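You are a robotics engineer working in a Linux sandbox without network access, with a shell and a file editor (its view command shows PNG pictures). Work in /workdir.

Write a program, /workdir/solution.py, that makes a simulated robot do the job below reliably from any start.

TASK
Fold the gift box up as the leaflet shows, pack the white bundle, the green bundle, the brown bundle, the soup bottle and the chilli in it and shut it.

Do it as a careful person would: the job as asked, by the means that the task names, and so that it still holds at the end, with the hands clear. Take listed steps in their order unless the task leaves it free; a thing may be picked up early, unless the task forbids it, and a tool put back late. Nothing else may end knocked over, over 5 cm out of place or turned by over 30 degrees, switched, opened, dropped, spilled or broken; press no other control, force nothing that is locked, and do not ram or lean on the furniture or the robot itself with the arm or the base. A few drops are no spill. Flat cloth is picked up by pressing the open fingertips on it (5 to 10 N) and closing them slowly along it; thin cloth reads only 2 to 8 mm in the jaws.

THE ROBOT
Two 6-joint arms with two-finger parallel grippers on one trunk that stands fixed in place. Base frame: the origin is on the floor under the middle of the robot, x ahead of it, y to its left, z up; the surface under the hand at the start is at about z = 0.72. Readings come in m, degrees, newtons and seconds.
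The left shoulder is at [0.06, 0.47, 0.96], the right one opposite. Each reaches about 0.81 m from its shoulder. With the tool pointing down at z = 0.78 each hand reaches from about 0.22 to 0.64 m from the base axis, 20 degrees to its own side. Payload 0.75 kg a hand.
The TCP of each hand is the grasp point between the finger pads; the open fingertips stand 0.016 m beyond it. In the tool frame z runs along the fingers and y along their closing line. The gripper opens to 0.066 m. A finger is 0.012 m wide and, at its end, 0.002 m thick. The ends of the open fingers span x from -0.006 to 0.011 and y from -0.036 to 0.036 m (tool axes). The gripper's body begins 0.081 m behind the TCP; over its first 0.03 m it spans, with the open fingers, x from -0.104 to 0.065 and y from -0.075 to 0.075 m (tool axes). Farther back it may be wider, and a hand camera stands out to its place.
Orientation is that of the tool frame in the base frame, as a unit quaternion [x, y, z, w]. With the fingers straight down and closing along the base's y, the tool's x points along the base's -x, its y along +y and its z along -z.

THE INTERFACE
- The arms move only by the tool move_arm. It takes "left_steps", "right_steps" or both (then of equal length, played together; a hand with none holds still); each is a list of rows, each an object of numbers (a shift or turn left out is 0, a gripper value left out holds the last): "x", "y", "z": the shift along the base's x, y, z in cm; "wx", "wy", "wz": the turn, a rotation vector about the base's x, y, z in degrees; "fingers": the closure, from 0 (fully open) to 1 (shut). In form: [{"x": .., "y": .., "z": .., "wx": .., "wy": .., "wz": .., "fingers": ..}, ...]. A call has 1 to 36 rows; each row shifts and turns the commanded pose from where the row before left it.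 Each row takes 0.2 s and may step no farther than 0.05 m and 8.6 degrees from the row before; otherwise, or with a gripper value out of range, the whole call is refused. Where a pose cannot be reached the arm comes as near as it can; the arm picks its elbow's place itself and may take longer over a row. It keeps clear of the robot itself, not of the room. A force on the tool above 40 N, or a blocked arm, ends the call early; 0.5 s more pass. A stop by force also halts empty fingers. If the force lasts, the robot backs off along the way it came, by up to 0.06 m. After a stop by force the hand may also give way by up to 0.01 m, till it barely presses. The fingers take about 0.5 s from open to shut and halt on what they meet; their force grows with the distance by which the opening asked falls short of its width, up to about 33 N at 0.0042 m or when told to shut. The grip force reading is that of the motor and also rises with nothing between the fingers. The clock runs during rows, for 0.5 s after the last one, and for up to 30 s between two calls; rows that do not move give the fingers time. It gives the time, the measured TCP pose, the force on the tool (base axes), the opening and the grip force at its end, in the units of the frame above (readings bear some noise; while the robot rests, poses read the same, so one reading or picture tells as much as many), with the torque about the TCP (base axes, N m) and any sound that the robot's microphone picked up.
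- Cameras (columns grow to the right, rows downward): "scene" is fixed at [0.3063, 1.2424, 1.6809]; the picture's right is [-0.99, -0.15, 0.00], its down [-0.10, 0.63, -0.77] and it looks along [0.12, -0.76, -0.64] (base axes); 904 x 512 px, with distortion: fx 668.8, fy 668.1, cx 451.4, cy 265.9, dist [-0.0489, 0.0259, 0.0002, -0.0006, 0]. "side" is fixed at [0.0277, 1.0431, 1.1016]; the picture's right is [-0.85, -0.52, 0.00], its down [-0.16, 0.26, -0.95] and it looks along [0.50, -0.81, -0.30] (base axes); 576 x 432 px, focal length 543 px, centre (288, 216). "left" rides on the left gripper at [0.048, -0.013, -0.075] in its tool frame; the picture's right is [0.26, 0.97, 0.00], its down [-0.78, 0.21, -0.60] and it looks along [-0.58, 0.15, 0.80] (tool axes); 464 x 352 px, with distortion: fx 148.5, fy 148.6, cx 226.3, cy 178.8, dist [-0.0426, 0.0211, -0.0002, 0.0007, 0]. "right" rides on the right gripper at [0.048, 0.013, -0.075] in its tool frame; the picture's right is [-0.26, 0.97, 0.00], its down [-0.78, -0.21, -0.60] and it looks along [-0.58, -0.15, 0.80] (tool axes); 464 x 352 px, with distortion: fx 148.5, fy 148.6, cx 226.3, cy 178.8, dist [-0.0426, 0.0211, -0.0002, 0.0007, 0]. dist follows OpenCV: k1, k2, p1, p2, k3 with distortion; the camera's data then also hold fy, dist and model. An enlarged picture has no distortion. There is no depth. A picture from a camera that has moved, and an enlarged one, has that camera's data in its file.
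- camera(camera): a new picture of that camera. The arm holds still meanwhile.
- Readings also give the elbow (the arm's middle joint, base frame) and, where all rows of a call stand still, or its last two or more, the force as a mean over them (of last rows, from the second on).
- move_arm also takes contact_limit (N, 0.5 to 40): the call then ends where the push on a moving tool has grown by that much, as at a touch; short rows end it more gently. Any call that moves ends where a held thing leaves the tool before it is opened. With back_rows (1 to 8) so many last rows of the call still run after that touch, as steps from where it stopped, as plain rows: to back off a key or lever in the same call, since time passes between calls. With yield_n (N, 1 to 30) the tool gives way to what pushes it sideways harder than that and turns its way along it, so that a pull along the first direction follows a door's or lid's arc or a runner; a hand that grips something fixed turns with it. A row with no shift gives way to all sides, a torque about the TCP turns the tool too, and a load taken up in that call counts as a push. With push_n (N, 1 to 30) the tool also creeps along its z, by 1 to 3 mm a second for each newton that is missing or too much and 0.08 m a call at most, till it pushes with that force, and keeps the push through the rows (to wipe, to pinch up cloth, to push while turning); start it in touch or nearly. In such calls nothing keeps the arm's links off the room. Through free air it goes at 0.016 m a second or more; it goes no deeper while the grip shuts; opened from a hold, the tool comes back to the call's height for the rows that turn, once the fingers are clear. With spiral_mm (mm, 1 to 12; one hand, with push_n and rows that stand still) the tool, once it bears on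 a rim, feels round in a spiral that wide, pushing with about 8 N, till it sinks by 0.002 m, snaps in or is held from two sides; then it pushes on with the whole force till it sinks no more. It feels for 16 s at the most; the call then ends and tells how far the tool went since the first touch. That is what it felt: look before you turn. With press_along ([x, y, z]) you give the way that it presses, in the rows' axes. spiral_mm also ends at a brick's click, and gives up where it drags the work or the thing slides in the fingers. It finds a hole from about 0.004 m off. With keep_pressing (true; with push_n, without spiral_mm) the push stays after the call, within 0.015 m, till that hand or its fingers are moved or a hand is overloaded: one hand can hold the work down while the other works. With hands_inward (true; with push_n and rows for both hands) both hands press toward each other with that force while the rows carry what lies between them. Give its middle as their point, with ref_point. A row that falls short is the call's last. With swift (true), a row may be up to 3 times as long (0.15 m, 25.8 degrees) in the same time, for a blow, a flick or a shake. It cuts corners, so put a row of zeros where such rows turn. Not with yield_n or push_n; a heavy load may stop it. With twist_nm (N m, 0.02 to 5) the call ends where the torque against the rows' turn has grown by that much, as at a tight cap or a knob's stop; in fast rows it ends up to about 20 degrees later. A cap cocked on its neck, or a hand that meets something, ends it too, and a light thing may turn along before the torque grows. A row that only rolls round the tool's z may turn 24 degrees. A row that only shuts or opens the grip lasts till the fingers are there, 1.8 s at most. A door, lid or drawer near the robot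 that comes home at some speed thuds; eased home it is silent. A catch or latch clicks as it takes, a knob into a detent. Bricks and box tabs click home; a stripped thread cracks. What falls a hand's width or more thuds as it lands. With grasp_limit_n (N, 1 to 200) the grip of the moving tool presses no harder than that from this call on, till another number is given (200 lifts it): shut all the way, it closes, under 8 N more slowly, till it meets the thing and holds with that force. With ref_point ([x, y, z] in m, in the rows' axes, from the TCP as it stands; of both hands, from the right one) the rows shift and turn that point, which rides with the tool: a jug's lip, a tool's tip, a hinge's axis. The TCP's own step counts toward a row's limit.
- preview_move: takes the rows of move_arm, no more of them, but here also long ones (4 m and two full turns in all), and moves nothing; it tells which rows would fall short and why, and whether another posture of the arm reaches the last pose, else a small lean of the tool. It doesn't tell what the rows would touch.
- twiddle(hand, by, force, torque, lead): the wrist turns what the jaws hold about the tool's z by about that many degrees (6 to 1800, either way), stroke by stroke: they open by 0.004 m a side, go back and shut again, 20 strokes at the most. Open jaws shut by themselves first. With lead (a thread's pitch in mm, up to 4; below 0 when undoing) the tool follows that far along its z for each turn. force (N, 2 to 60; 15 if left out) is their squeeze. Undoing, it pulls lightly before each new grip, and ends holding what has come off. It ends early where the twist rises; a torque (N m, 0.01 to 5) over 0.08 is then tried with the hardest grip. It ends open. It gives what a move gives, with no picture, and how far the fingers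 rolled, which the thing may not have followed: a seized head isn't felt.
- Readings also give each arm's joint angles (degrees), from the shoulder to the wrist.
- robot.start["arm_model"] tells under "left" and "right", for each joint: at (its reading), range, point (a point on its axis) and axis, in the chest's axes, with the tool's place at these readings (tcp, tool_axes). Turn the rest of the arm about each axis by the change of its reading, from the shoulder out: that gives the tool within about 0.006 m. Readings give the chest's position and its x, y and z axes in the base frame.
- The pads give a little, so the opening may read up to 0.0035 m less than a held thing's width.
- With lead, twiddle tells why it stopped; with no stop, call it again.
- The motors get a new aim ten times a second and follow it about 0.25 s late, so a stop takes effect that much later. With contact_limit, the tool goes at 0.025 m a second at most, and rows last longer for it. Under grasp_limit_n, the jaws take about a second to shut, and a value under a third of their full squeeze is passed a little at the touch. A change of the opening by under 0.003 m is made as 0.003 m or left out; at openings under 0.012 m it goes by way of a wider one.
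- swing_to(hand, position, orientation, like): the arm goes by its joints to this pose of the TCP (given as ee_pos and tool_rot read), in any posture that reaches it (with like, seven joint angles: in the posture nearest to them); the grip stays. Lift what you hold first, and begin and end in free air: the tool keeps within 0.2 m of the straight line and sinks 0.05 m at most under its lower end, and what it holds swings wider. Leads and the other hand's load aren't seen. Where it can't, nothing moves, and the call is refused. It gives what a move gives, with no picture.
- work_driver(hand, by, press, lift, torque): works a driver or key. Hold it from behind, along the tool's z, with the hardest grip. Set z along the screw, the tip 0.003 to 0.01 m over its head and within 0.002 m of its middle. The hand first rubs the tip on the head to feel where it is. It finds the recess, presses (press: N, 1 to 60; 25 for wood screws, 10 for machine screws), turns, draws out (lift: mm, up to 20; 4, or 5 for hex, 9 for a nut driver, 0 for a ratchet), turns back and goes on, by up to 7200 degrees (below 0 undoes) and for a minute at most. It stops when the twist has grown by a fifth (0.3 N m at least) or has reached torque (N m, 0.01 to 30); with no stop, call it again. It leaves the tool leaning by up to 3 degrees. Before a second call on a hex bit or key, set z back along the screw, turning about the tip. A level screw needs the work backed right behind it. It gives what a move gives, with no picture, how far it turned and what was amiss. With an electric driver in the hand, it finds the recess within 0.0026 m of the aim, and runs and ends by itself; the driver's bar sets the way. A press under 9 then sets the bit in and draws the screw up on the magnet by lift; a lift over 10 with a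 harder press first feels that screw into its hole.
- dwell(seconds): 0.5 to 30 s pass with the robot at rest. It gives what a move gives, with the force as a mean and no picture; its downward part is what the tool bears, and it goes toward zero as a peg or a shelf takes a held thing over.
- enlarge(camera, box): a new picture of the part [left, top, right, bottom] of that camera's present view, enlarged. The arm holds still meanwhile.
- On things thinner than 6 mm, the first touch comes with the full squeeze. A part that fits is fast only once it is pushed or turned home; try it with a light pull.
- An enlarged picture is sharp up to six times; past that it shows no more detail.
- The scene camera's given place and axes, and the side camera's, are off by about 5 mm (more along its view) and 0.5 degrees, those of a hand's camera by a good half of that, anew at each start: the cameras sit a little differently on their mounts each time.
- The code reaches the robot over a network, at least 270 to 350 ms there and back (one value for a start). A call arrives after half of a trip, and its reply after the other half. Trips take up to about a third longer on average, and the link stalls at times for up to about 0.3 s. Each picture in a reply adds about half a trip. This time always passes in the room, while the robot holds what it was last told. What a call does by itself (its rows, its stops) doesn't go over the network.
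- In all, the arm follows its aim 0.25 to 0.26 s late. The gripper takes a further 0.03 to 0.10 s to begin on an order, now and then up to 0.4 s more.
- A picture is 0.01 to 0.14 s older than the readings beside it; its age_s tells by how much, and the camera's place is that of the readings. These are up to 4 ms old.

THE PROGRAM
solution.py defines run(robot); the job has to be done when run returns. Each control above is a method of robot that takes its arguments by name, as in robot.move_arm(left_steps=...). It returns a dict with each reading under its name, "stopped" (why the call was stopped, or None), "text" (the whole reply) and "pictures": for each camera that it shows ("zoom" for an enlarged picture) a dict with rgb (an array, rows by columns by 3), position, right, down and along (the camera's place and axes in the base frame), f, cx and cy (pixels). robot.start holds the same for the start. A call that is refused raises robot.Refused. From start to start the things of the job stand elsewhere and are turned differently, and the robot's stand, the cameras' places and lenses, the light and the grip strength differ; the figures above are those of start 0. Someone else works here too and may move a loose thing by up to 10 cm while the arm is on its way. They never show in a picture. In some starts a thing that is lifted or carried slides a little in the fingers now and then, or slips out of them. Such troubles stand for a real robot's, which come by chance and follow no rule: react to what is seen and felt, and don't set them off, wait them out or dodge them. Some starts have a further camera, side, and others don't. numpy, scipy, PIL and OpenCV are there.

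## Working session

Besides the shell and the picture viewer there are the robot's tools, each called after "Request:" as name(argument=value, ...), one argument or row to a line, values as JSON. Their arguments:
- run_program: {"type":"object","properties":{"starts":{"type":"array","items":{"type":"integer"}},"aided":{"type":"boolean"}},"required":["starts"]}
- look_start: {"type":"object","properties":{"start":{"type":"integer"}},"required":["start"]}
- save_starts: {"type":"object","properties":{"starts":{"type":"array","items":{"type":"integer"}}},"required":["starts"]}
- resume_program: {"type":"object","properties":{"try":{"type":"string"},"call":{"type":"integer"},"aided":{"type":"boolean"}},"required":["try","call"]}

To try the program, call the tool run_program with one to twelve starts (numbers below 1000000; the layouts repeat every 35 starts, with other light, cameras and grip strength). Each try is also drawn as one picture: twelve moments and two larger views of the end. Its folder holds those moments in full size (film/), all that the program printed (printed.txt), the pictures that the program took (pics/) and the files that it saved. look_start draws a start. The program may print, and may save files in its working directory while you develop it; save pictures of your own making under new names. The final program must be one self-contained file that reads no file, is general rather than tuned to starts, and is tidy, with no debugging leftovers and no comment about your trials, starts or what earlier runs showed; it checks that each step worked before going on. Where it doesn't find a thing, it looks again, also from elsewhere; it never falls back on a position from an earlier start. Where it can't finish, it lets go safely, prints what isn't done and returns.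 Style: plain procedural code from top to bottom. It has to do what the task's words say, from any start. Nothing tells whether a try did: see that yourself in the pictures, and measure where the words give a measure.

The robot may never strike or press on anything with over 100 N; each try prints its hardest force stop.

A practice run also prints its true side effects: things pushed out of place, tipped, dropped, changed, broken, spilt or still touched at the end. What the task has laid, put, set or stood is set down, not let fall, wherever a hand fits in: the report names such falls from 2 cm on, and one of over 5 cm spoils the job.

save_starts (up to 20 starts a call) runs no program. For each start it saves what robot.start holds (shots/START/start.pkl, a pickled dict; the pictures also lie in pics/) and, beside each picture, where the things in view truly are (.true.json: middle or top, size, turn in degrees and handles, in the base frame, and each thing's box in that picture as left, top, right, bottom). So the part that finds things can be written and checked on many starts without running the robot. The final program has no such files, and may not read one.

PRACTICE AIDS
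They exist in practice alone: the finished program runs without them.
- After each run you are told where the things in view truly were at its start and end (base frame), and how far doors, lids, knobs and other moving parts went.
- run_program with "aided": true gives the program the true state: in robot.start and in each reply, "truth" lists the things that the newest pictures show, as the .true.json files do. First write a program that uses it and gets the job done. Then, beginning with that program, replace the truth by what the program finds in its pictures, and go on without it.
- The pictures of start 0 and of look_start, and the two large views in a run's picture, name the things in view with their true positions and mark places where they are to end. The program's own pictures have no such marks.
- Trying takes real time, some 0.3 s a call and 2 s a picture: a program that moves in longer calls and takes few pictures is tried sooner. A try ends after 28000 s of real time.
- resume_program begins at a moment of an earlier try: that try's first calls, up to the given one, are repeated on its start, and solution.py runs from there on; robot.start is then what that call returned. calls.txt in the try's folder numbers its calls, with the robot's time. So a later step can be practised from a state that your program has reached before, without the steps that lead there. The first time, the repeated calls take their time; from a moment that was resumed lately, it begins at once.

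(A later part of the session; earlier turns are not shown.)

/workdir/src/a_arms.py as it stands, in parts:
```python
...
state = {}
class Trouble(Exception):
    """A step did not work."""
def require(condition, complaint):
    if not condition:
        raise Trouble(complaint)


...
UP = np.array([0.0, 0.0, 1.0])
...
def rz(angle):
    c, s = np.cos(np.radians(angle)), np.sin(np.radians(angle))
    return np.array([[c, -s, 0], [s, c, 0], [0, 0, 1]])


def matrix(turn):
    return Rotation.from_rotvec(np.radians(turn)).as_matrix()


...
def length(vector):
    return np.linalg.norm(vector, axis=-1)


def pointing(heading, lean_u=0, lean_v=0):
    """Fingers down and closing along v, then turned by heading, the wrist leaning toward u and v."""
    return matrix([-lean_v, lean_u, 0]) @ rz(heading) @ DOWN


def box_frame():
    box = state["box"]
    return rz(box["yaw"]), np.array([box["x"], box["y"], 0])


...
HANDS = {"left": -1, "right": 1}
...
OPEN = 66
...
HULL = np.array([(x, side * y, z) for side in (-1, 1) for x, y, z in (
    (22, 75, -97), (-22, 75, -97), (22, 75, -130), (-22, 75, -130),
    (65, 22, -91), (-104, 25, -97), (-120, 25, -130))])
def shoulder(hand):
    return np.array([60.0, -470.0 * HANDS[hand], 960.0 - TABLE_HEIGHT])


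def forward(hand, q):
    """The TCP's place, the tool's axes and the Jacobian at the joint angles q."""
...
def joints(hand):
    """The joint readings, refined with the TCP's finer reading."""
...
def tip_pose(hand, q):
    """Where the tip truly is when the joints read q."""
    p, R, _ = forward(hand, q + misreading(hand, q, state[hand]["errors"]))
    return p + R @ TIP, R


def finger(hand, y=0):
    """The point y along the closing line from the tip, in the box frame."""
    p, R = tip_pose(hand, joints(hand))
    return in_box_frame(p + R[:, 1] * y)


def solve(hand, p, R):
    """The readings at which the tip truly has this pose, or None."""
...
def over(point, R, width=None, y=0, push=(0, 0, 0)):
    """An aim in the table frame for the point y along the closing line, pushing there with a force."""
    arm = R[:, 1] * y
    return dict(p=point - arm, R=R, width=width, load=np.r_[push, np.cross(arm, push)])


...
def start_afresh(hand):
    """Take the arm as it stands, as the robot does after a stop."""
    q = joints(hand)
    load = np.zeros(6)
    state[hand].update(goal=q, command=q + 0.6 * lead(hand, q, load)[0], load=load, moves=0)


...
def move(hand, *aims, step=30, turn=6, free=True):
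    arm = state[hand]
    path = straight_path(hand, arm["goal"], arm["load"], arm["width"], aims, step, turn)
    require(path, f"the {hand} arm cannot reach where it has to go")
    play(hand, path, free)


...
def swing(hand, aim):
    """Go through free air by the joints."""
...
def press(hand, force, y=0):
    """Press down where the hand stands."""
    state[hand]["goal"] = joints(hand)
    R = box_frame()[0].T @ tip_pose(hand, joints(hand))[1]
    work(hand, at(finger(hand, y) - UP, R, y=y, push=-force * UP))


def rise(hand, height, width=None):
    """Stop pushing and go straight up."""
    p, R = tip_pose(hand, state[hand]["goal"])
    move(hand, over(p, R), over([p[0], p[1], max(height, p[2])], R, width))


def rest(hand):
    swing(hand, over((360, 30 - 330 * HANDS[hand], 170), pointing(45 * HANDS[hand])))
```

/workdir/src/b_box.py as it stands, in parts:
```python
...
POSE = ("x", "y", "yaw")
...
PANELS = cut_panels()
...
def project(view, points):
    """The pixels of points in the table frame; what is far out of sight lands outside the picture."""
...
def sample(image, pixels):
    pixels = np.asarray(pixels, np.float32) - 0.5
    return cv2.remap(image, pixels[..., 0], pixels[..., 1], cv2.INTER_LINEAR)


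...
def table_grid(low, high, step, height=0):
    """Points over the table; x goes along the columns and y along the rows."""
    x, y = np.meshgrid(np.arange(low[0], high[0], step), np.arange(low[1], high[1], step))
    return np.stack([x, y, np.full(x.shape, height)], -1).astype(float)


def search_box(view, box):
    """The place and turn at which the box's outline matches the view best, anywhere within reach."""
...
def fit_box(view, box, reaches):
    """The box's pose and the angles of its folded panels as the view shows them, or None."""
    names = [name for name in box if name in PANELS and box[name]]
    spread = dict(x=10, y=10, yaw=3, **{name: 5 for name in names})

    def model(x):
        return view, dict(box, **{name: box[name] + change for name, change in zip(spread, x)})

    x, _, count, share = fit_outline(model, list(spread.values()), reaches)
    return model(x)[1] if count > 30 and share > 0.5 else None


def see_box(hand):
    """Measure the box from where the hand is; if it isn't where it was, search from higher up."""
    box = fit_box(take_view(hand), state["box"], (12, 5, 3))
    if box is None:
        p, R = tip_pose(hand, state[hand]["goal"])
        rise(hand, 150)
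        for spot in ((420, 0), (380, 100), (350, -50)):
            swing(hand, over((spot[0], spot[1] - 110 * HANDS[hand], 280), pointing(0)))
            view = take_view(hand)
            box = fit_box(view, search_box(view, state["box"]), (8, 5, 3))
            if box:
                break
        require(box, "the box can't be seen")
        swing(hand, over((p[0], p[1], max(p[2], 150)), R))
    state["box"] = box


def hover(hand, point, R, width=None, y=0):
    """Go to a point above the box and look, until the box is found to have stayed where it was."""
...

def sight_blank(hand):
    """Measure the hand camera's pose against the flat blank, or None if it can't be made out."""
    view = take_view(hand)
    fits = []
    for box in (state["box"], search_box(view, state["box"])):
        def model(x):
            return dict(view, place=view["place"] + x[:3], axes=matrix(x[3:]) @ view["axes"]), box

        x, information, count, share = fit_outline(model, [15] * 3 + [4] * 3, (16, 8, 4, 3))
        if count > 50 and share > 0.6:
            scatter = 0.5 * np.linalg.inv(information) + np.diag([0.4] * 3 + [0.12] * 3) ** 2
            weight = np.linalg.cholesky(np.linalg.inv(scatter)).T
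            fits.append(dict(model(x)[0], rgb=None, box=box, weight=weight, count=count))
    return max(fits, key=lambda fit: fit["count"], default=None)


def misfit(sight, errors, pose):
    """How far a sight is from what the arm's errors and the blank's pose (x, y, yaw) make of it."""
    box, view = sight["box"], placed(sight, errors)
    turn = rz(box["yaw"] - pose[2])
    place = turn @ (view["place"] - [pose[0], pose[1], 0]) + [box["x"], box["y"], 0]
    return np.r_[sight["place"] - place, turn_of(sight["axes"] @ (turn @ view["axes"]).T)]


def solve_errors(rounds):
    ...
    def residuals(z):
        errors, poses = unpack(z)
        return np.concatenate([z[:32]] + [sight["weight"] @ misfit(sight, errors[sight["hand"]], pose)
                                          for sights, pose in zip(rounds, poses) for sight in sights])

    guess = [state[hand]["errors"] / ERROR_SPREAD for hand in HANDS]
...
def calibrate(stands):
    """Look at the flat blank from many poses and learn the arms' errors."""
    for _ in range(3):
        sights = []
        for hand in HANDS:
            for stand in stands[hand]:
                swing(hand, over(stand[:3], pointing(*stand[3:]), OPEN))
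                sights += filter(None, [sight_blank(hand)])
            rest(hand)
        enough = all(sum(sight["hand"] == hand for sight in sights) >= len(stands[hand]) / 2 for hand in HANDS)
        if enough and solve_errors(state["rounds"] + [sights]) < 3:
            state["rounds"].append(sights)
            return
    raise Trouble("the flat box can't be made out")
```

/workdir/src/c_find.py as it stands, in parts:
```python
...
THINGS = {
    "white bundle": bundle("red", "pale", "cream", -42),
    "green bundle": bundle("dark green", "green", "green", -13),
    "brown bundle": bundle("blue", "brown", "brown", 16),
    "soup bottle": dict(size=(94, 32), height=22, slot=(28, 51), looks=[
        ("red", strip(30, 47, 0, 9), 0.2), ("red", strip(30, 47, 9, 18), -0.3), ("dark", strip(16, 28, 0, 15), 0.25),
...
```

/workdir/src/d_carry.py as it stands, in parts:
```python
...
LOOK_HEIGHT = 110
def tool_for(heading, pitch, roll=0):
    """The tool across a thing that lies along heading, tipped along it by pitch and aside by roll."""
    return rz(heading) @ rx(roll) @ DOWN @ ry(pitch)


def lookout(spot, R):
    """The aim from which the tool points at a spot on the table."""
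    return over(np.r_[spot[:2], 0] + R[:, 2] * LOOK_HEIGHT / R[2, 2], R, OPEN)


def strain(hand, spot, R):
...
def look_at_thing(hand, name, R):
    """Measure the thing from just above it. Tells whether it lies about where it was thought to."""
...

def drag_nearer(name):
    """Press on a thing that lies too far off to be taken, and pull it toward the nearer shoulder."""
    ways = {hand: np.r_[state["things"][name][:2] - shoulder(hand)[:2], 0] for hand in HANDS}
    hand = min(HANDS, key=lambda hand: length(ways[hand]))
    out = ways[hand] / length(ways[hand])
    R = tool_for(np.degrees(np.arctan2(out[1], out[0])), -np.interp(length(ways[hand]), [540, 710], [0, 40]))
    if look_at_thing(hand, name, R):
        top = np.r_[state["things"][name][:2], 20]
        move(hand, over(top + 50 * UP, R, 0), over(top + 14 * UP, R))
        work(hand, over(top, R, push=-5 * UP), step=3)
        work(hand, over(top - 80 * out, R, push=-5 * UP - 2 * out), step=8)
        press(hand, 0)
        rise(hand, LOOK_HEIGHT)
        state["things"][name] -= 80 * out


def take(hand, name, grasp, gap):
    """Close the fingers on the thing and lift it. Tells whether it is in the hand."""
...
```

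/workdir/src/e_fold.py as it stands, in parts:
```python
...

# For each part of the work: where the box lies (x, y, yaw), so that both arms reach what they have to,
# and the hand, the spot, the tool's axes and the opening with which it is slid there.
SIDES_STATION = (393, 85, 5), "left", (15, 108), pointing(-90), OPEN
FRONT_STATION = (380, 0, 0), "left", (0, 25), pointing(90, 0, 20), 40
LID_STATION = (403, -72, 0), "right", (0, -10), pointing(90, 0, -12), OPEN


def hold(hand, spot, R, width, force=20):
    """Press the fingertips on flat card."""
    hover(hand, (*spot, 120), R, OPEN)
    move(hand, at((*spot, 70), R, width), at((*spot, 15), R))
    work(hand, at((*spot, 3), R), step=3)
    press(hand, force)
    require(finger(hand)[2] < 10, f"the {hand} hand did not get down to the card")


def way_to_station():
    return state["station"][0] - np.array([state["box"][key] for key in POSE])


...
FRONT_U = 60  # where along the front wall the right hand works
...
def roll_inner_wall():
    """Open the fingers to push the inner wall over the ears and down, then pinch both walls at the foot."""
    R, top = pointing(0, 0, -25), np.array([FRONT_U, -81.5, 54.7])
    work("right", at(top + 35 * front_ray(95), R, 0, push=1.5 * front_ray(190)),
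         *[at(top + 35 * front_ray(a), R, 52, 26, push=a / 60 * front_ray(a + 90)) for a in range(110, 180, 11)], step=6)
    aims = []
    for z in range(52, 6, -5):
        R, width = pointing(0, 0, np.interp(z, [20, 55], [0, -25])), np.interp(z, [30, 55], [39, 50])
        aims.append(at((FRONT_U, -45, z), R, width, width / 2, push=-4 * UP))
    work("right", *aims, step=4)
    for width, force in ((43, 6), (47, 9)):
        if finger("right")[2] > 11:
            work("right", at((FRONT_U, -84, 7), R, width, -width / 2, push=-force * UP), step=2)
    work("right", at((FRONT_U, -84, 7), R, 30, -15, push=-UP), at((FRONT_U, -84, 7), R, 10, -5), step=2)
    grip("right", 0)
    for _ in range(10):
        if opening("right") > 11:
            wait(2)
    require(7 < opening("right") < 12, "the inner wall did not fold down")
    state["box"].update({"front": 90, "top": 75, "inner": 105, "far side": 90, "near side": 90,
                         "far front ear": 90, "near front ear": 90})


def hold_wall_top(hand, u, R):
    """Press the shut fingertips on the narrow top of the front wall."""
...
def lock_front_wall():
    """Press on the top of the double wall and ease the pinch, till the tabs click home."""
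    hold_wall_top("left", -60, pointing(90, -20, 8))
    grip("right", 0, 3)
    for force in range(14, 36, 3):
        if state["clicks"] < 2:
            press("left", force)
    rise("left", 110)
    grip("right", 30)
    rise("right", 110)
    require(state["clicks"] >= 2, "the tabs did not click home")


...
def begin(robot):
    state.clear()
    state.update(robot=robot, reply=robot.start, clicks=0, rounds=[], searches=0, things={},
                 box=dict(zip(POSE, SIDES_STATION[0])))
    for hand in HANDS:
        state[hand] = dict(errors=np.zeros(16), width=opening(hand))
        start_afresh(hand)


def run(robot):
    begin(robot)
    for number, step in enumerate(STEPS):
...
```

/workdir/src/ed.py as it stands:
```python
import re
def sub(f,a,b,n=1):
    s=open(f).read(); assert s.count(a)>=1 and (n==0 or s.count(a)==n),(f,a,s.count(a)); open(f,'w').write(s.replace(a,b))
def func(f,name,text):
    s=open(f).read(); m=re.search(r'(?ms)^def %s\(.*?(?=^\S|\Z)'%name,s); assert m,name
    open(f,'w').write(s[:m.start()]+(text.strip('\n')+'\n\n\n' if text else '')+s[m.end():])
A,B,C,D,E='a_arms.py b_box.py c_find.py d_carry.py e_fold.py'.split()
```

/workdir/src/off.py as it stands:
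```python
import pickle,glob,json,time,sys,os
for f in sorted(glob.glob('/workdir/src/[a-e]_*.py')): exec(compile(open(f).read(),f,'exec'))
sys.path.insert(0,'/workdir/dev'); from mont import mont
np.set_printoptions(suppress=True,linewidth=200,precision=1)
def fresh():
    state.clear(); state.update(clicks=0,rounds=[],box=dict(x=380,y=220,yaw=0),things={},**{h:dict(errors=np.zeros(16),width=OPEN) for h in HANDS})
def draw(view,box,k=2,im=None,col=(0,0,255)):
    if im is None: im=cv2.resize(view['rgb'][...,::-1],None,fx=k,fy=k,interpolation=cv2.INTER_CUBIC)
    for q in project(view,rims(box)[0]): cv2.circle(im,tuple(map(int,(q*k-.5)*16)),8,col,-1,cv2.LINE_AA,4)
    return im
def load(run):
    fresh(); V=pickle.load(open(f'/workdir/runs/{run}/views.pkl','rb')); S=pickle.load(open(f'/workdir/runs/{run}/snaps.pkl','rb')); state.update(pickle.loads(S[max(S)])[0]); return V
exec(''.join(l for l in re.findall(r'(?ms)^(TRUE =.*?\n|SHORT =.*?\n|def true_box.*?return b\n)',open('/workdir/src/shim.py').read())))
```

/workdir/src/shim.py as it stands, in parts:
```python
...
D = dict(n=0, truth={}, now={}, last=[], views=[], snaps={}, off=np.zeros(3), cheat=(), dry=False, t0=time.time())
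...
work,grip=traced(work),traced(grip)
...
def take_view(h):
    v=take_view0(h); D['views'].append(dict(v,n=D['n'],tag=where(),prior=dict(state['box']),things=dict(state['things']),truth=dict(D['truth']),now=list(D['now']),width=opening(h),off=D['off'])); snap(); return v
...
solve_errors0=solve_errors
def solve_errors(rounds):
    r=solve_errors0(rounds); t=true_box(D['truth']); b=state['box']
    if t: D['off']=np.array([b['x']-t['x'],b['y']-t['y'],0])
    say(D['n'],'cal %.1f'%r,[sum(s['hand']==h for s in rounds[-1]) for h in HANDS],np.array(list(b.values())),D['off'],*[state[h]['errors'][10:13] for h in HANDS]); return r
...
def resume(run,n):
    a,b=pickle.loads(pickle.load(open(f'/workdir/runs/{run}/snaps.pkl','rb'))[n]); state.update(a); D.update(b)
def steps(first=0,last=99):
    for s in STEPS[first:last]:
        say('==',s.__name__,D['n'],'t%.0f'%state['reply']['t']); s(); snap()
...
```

```bash
cd /workdir/src && python3 - <<'EOF'
from ed import *
# inner wall / lock
sub(E,'''        R, width = pointing(0, 0, np.interp(z, [20, 55], [0, -25])), np.interp(z, [30, 55], [39, 50])
''','''        share, width = np.interp(z, [20, 55], [0, 1]), np.interp(z, [30, 55], [41, 50])
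        R = pointing(0, 12 - 12 * share, -25 * share)
''')
sub(E,'(FRONT_U, -45, z)','(FRONT_U, -43, z)')
sub(E,'((43, 6), (47, 9))','((45, 6), (49, 9))')
sub(E,'pointing(90, -20, 8)','pointing(90, -15, 12)')
sub(E,'hold_wall_top("left", -60,','hold_wall_top("left", -65,')
sub(E,'''    state["box"].update({"front": 90, "top": 75, "inner": 105, "far side": 90, "near side": 90,
                         "far front ear": 90, "near front ear": 90})''','''    state["fixed"] = {"front": 90, "top": 78, "inner": 102, "far side": 90, "near side": 90,
                      "far front ear": 90, "near front ear": 90}
    state["box"].update(state["fixed"])''')
sub(E,'searches=0, things={},','searches=0, things={}, fixed={},')
sub(B,'if name in PANELS and box[name]]','if name in PANELS and name not in state["fixed"]]')
sub('off.py','things={},','things={},fixed={},')
sub('shim.py','state.update(a); D.update(b)',"state.update(fixed={}); state.update(a); D.update(b)")
# slide
s=open(E).read(); a=s.index('# For each part of the work'); b=s.index('def hold(')
s=s[:a]+'''# For each part of the work: where the box lies (x, y, yaw), so that both arms reach what they have to,
# and the v at which the left hand drags it there and at which the right hand turns it.
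SIDES_STATION = (393, 85, 5), 25, -165
FRONT_STATION = (380, 0, 0), 25, -165
LID_STATION = (403, -72, 0), 160, -30


'''+s[b:]
open(E,'w').write(s)
func(E,'slide','''
def drag(hand, points):
    """Pull the card along under the pressing fingertips, through points of the table frame."""
    p, R = tip_pose(hand, joints(hand))
    aims = []
    for start, end in zip([p] + points, points):
        push = 2.5 * (end - start) / length(end - start) - 9 * UP
        aims += [over(start, R, push=push), over(end, R, push=push)]
    work(hand, *aims, step=12)
    miss = (end - tip_pose(hand, joints(hand))[0]) * [1, 1, 0]
    work(hand, over(end + miss, R, push=push), step=5)
    press(hand, 0)
    rise(hand, 120)


def slide(station):
    """Drag the box to a station with the left hand, and turn it about that hand with the right one."""
    state["station"] = goal, pivot_v, lever_v = station
    for slack in np.linspace(1, 1.5, 10):
        left, right = (box_frame()[0].T @ pointing(90, 0, lean) for lean in (20, -20))
        hover("left", (0, pivot_v, 120), left, OPEN)
        way, turn = way_to_station()[:2], way_to_station()[2]
        way = np.r_[way, 0] + (rz(goal[2]) - box_frame()[0]) @ [0, pivot_v, 0]
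        if length(way) < 5 * slack and abs(turn) < 2 * slack:
            return
        far_off = length(way) > max(5, 2 * abs(turn)) or abs(turn) < 2
        hold("left", (0, pivot_v), left, 0, 9 if far_off else 20)
        pivot = tip_pose("left", joints("left"))[0]
        if far_off:
            spot = np.r_[goal[:2], 0] + rz(goal[2]) @ finger("left")
            drag("left", [spot])
            pose = *(box_frame()[1] + spot - pivot)[:2], state["box"]["yaw"]
        else:
            hold("right", (0, lever_v), right, 0, 9)
            turn, lever = way_to_station()[2], tip_pose("right", joints("right"))[0] - pivot
            drag("right", [pivot + rz(angle) @ lever for angle in np.linspace(0, turn, 5)[1:]])
            pose = *(pivot + rz(turn) @ (box_frame()[1] - pivot))[:2], goal[2]
            rest("right")
            rise("left", 120)
        state["box"].update(zip(POSE, pose))
    raise Trouble("the box can't be slid into place")
''')
sub(B,'''    box = fit_box(take_view(hand), state["box"], (12, 5, 3))
''','''    view = take_view(hand)
    box = fit_box(view, state["box"], (12, 5, 3)) or fit_box(view, search_box(view, state["box"]), (8, 5, 3))
''')
sub(B,'count > 30 and share > 0.5','count > 30 and share > 0.75')
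# fingertips
sub(B,'''def solve_errors(rounds):''','''def fingertip_pixels(view, errors):
    """Where the front corners of the open fingertips should show in the hand's own picture."""
    offset, axes = state[view["hand"]]["mount"]
    mounted = dict(view, place=offset + errors[10:13], axes=matrix(errors[13:16]) @ axes)
    return project(mounted, np.array([(9.3, -OPEN / 2, 14.7), (9.3, OPEN / 2, 14.7)]))


def find_fingertips(views):
    """Where those corners do show: the fingers are what stays dark in all the views."""
    grey = np.percentile([view["rgb"].mean(2) for view in views], 80, axis=0).astype(np.float32)
    corners = []
    for inward, pixel in zip((1, -1), fingertip_pixels(views[0], np.zeros(16))):
        around = table_grid(pixel - 20, pixel + 20, 0.25)[..., :2]
        patch = sample(grey, around)
        dark = around[patch < (patch.min() + np.percentile(patch, 80)) / 2]
        corners.append(dark[(dark @ [inward, -1]).argmax()])
    return dict(views[0], rgb=None, corners=np.array(corners))


def solve_errors(rounds):''')
sub(B,'''        return np.concatenate([z[:32]] + [sight["weight"] @ misfit(sight, errors[sight["hand"]], pose)
                                          for sights, pose in zip(rounds, poses) for sight in sights])
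''','''        tips = [fingertip_pixels(state[hand]["tips"], errors[hand]) - state[hand]["tips"]["corners"] for hand in HANDS]
        seen = [sight["weight"] @ misfit(sight, errors[sight["hand"]], pose)
                for sights, pose in zip(rounds, poses) for sight in sights]
        return np.r_[z[:32], np.ravel(tips) / 0.7, np.ravel(seen)]
''')
sub(B,'''def sight_blank(hand):
    """Measure the hand camera's pose against the flat blank, or None if it can't be made out."""
    view = take_view(hand)
''','''def sight_blank(view):
    """Measure the hand camera's pose against the flat blank, or None if it can't be made out."""
''')
sub(B,'''            for stand in stands[hand]:
                swing(hand, over(stand[:3], pointing(*stand[3:]), OPEN))
                sights += filter(None, [sight_blank(hand)])
            rest(hand)
''','''            views = []
            for stand in stands[hand]:
                swing(hand, over(stand[:3], pointing(*stand[3:]), OPEN))
                views.append(take_view(hand))
            rest(hand)
            sights += filter(None, map(sight_blank, views))
            state[hand]["tips"] = find_fingertips(views)
''')
# lookout, drag_nearer
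func(D,'lookout','''
def lookout(spot, R):
    """The aim from which the hand's camera has a good view of a spot on the table."""
    return over(np.r_[spot[:2] + 0.45 * LOOK_HEIGHT * R[:2, 2] / R[2, 2], LOOK_HEIGHT], R, OPEN)
''')
func(D,'drag_nearer','''
def drag_nearer(name):
    """Hook the shut fingers over a thing that lies too far off to be taken, and pull it toward a shoulder."""
    ways = {hand: np.r_[state["things"][name][:2] - shoulder(hand)[:2], 0] for hand in HANDS}
    hand = min(HANDS, key=lambda hand: length(ways[hand]))
    distance = length(ways[hand])
    out = ways[hand] / distance
    R = tool_for(np.degrees(np.arctan2(out[1], out[0])), -np.interp(distance, [510, 680], [0, 43]))
    if look_at_thing(hand, name, R):
        beyond = np.r_[state["things"][name][:2], 8] + min(25, 714 - distance) * out
        move(hand, over(beyond + 60 * UP, R, 0), over(beyond + 30 * UP, R))
        work(hand, over(beyond, R, push=-UP), step=4)
        work(hand, over(beyond - 90 * out, R, push=-UP - out), step=8)
        press(hand, 0)
        rise(hand, LOOK_HEIGHT)
        state["things"][name] -= 80 * out
''')
sub(A,'''            start_afresh(hand)
            require("left the tool" in reply["text"], f"the {hand} arm was stopped on its way")
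''','''            start_afresh(hand)
            if free and not reply["stopped"] and length(forward(hand, arm["goal"])[0] - p) < 25:
                return
            require("left the tool" in reply["text"], f"the {hand} arm was stopped on its way")
''')
EOF
cat > x_full.py <<'EOF'
def main():
    steps()
EOF
./mk x_full.py; python3 dry.py $(seq 0 19)
```

```text
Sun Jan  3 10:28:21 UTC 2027
0 DONE 421 t1079 {'x': 428, 'y': 296, 'yaw': -25, 'Fr': 0, 'To': 0, 'In': 0, 'Ba': 0, 'FS': 0, 'FBE': 0, 'FFE': 0, 'NS': 0, 'NFE': 0}
1 DONE 424 t1079 {'x': 391, 'y': 119, 'yaw': 34, 'Fr': 0, 'To': 0, 'In': 0, 'Ba': 0, 'FS': 0, 'FFE': 0, 'NS': 0, 'NBE': 0, 'NFE': 0}
2 DONE 406 t1042 {'x': 309, 'y': 153, 'yaw': 11, 'Fr': 0, 'To': 0, 'In': 0, 'Ba': 0, 'FS': 0, 'FBE': 0, 'FFE': 0, 'NS': 0, 'NFE': 0}
3 DONE 406 t1046 {'x': 444, 'y': 152, 'yaw': 18, 'Fr': 0, 'To': 0, 'In': 0, 'Ba': 0, 'FS': 0, 'FBE': 0, 'NS': 0, 'NBE': 0, 'NFE': 0}
4 DONE 407 t1039 {'x': 382, 'y': 235, 'yaw': 6, 'Fr': 0, 'To': 0, 'In': 0, 'Ba': 0, 'FS': 0, 'FFE': 0, 'NS': 0, 'NBE': 0, 'NFE': 0}
5 DONE 406 t1042 {'x': 365, 'y': 239, 'yaw': -19, 'Fr': 0, 'To': 0, 'In': 0, 'Ba': 0, 'FS': 0, 'FBE': 0, 'FFE': 0, 'NS': 0, 'NFE': 0}
6 FAIL 78 Trouble('the right arm cannot reach where it has to go') steps:1503 clear_table:1002 bring:966 drag_nearer:908 wrapped:1456 work:283 move:277 require:25 
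7 DONE 419 t1058 {'x': 378, 'y': 171, 'yaw': -6, 'Fr': 0, 'To': 0, 'In': 0, 'Ba': 0, 'FS': 0, 'FBE': 0, 'FFE': 0, 'NS': 0, 'NFE': 0}
8 DONE 421 t1073 {'x': 403, 'y': 135, 'yaw': -14, 'Fr': 0, 'To': 0, 'In': 0, 'Ba': 0, 'FS': 0, 'FFE': 0, 'NS': 0, 'NBE': 0, 'NFE': 0}
9 DONE 390 t1009 {'x': 399, 'y': 111, 'yaw': 15, 'Fr': 0, 'To': 0, 'In': 0, 'Ba': 0, 'FS': 0, 'FFE': 0, 'NS': 0, 'NBE': 0, 'NFE': 0}
10 DONE 440 t1118 {'x': 427, 'y': 309, 'yaw': 25, 'Fr': 0, 'To': 0, 'In': 0, 'Ba': 0, 'FS': 0, 'FFE': 0, 'NS': 0, 'NBE': 0, 'NFE': 0}
11 DONE 390 t1010 {'x': 418, 'y': 134, 'yaw': -30, 'Fr': 0, 'To': 0, 'In': 0, 'Ba': 0, 'FS': 0, 'FBE': 0, 'FFE': 0, 'NS': 0, 'NFE': 0}
12 DONE 422 t1075 {'x': 347, 'y': 157, 'yaw': 0, 'Fr': 0, 'To': 0, 'In': 0, 'Ba': 0, 'FS': 0, 'FFE': 0, 'NS': 0, 'NBE': 0, 'NFE': 0}
13 DONE 440 t1116 {'x': 381, 'y': 266, 'yaw': 14, 'Fr': 0, 'To': 0, 'In': 0, 'Ba': 0, 'FS': 0, 'FFE': 0, 'NS': 0, 'NBE': 0, 'NFE': 0}
14 DONE 422 t1083 {'x': 360, 'y': 316, 'yaw': 21, 'Fr': 0, 'To': 0, 'In': 0, 'Ba': 0, 'FS': 0, 'FFE': 0, 'NS': 0, 'NBE': 0, 'NFE': 0}
15 DONE 406 t1046 {'x': 420, 'y': 267, 'yaw': 4, 'Fr': 0, 'To': 0, 'In': 0, 'Ba': 0, 'FS': 0, 'FFE': 0, 'NS': 0, 'NBE': 0, 'NFE': 0}
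16 DONE 441 t1127 {'x': 383, 'y': 340, 'yaw': 12, 'Fr': 0, 'To': 0, 'In': 0, 'Ba': 0, 'FS': 0, 'FBE': 0, 'FFE': 0, 'FW': 0}
17 DONE 403 t1031 {'x': 376, 'y': 231, 'yaw': 26, 'Fr': 0, 'To': 0, 'In': 0, 'Ba': 0, 'FS': 0, 'FFE': 0, 'NS': 0, 'NBE': 0, 'NFE': 0}
18 DONE 389 t1007 {'x': 366, 'y': 159, 'yaw': 23, 'Fr': 0, 'To': 0, 'In': 0, 'Ba': 0, 'FS': 0, 'FFE': 0, 'NS': 0, 'NBE': 0, 'NFE': 0}
19 DONE 441 t1117 {'x': 350, 'y': 230, 'yaw': 16, 'Fr': 0, 'To': 0, 'In': 0, 'Ba': 0, 'FS': 0, 'FBE': 0, 'FFE': 0, 'NS': 0, 'NFE': 0}
```

```bash
cd /workdir/src && python3 - <<'EOF'
exec(open('off.py').read()); fresh()
for z in (8,12,16,20,25):
    print(z,[(p,max([r for r in range(500,800) if solve('right',shoulder('right')*[1,1,0]+[r,0,z],tool_for(0,-p)) is not None]), round((HULL@tool_for(0,-p).T)[:,2].min()+z)) for p in (30,35,38,40,43,46,50)])
import json
for s in range(20):
    T={t['name']:t for c in ('scene',) for t in json.load(open(f'/workdir/shots/{s}/pics/000_{c}.true.json'))['things']}
    out=[]
    for n in THINGS:
        if n in T:
            c=np.array(T[n]['centre'][:2])*1000; h=min(HANDS,key=lambda h:length(c-shoulder(h)[:2])); w=c-shoulder(h)[:2]
            if length(w)>610: out.append((n,h,round(length(w)),round((T[n]['yaw']-np.degrees(np.arctan2(w[1],w[0]))+90)%180-90)))
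    print(s,out)
EOF
```

```text
8 [(30, 689, 54), (35, 702, 45), (38, 708, 40), (40, 712, 36), (43, 717, 30), (46, 722, 24), (50, 726, 17)]
12 [(30, 691, 58), (35, 703, 49), (38, 710, 44), (40, 714, 40), (43, 719, 34), (46, 724, 28), (50, 728, 21)]
16 [(30, 692, 62), (35, 705, 53), (38, 711, 48), (40, 715, 44), (43, 721, 38), (46, 726, 32), (50, 730, 25)]
20 [(30, 693, 66), (35, 706, 57), (38, 713, 52), (40, 717, 48), (43, 723, 42), (46, 727, 36), (50, 732, 29)]
25 [(30, 694, 71), (35, 708, 62), (38, 715, 57), (40, 719, 53), (43, 725, 47), (46, 730, 41), (50, 735, 34)]
0 [('green bundle', 'right', 641, 48)]
1 [('soup bottle', 'right', 643, -24), ('chilli', 'right', 618, -29)]
2 []
3 [('soup bottle', 'right', 668, -14), ('chilli', 'right', 695, 21)]
4 []
5 []
6 [('green bundle', 'right', 685, 84)]
7 [('brown bundle', 'right', 652, -53)]
8 [('white bundle', 'right', 668, -27), ('soup bottle', 'right', 645, -28)]
9 []
10 [('brown bundle', 'left', 642, -38)]
11 []
12 [('soup bottle', 'right', 688, 5)]
13 [('soup bottle', 'right', 686, -77)]
14 [('chilli', 'right', 651, -31)]
15 [('chilli', 'left', 651, 72)]
16 [('soup bottle', 'left', 616, 67)]
17 []
18 []
19 [('soup bottle', 'left', 688, 26)]
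```

```bash
cd /workdir/src && python3 - <<'EOF'
from ed import *
func(D,'drag_nearer','''
def drag_nearer(name):
    """Hook the shut fingers over a thing that lies too far off to be taken, and pull it toward a shoulder."""
    ways = {hand: np.r_[state["things"][name][:2] - shoulder(hand)[:2], 0] for hand in HANDS}
    hand = min(HANDS, key=lambda hand: length(ways[hand]))
    out = ways[hand] / length(ways[hand])
    heading, pitch = np.degrees(np.arctan2(out[1], out[0])), -np.interp(length(ways[hand]), [510, 680], [0, 44])
    R = tool_for(heading, pitch)
    if look_at_thing(hand, name, R):
        points = [np.r_[state["things"][name][:2], 8] + past * out for past in range(25, 0, -2)]
        beyond = next((point for point in points if solve(hand, point + 2 * out, R) is not None), points[-1])
        move(hand, over(beyond + 60 * UP, R, 0), over(beyond + 30 * UP, R))
        work(hand, over(beyond, R, push=-UP), step=4)
        work(hand, over(beyond - 90 * out, tool_for(heading, 0.6 * pitch), push=-UP - out), step=8)
        press(hand, 0)
        rise(hand, LOOK_HEIGHT)
        state["things"][name] -= 80 * out
''')
EOF
./mk x_full.py; P=plan python3 dry.py 6 13
```

```text
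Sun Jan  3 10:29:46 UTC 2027
6 plan right brown bundle [ 318. -183.  136.] [136.   0.   0.] [ 310. -520.   90.]
22 plan right soup bottle [ 479. -271.  -27.] [-27.   0.   0.] [ 370. -520.  -90.]
39 plan right chilli [432. -80.   0.] [60  0  0] [ 430 -520    0]
56 plan right white bundle [ 358.   -5. -174.] [6. 0. 0.] [ 490. -520.   90.]
81 plan right green bundle [ 591. -180.  -67.] [-67.   0.   8.] [ 370. -400.  -45.]
320 plan right white bundle [ 490. -520.   90.] [270.   0.   0.] [ 403. -114.  360.]
336 plan right green bundle [ 370. -400.  -45.] [-45.   0.   0.] [403. -85.   0.]
352 plan right brown bundle [ 310. -520.   90.] [270.   0.   0.] [403. -56. 360.]
369 plan right soup bottle [ 370. -520.  -90.] [-90.   0.   0.] [431. -21.   0.]
386 plan right chilli [ 430. -520.    0.] [0 0 0] [350. -21. -90.]
6 DONE 431 t1089 {'x': 362, 'y': 225, 'yaw': 11, 'Fr': 0, 'To': 0, 'In': 0, 'Ba': 0, 'FS': 0, 'FFE': 0, 'NS': 0, 'NBE': 0, 'NFE': 0}
6 plan right green bundle [ 351. -130.   13.] [13.  0.  0.] [ 310. -520.   90.]
22 plan right brown bundle [ 518. -241.   20.] [20.  0.  0.] [ 370. -520.   90.]
39 plan right white bundle [307. -16.   3.] [3. 0. 0.] [ 430. -520.   90.]
56 plan right chilli [ 517. -121.   -0.] [300   0   0] [ 490 -520  360]
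73 plan left soup bottle [581. -23. -36.] [-36. -43.  -8.] [300. -90. -90.]
89 plan right soup bottle [300. -90. -90.] [90.  0.  0.] [ 535. -475.  135.]
329 plan right white bundle [ 430. -520.   90.] [270.   0.   0.] [ 403. -114.  360.]
346 plan right green bundle [ 310. -520.   90.] [270.   0.   0.] [403. -85. 360.]
363 plan right brown bundle [ 370. -520.   90.] [270.   0.   0.] [403. -56. 360.]
379 plan right soup bottle [ 535. -475.  135.] [315.   0.   0.] [431. -21. 360.]
395 plan right chilli [ 490. -520.  360.] [0 0 0] [350. -21. -90.]
13 DONE 440 t1116 {'x': 381, 'y': 266, 'yaw': 14, 'Fr': 0, 'To': 0, 'In': 0, 'Ba': 0, 'FS': 0, 'FFE': 0, 'NS': 0, 'NBE': 0, 'NFE': 0}
```

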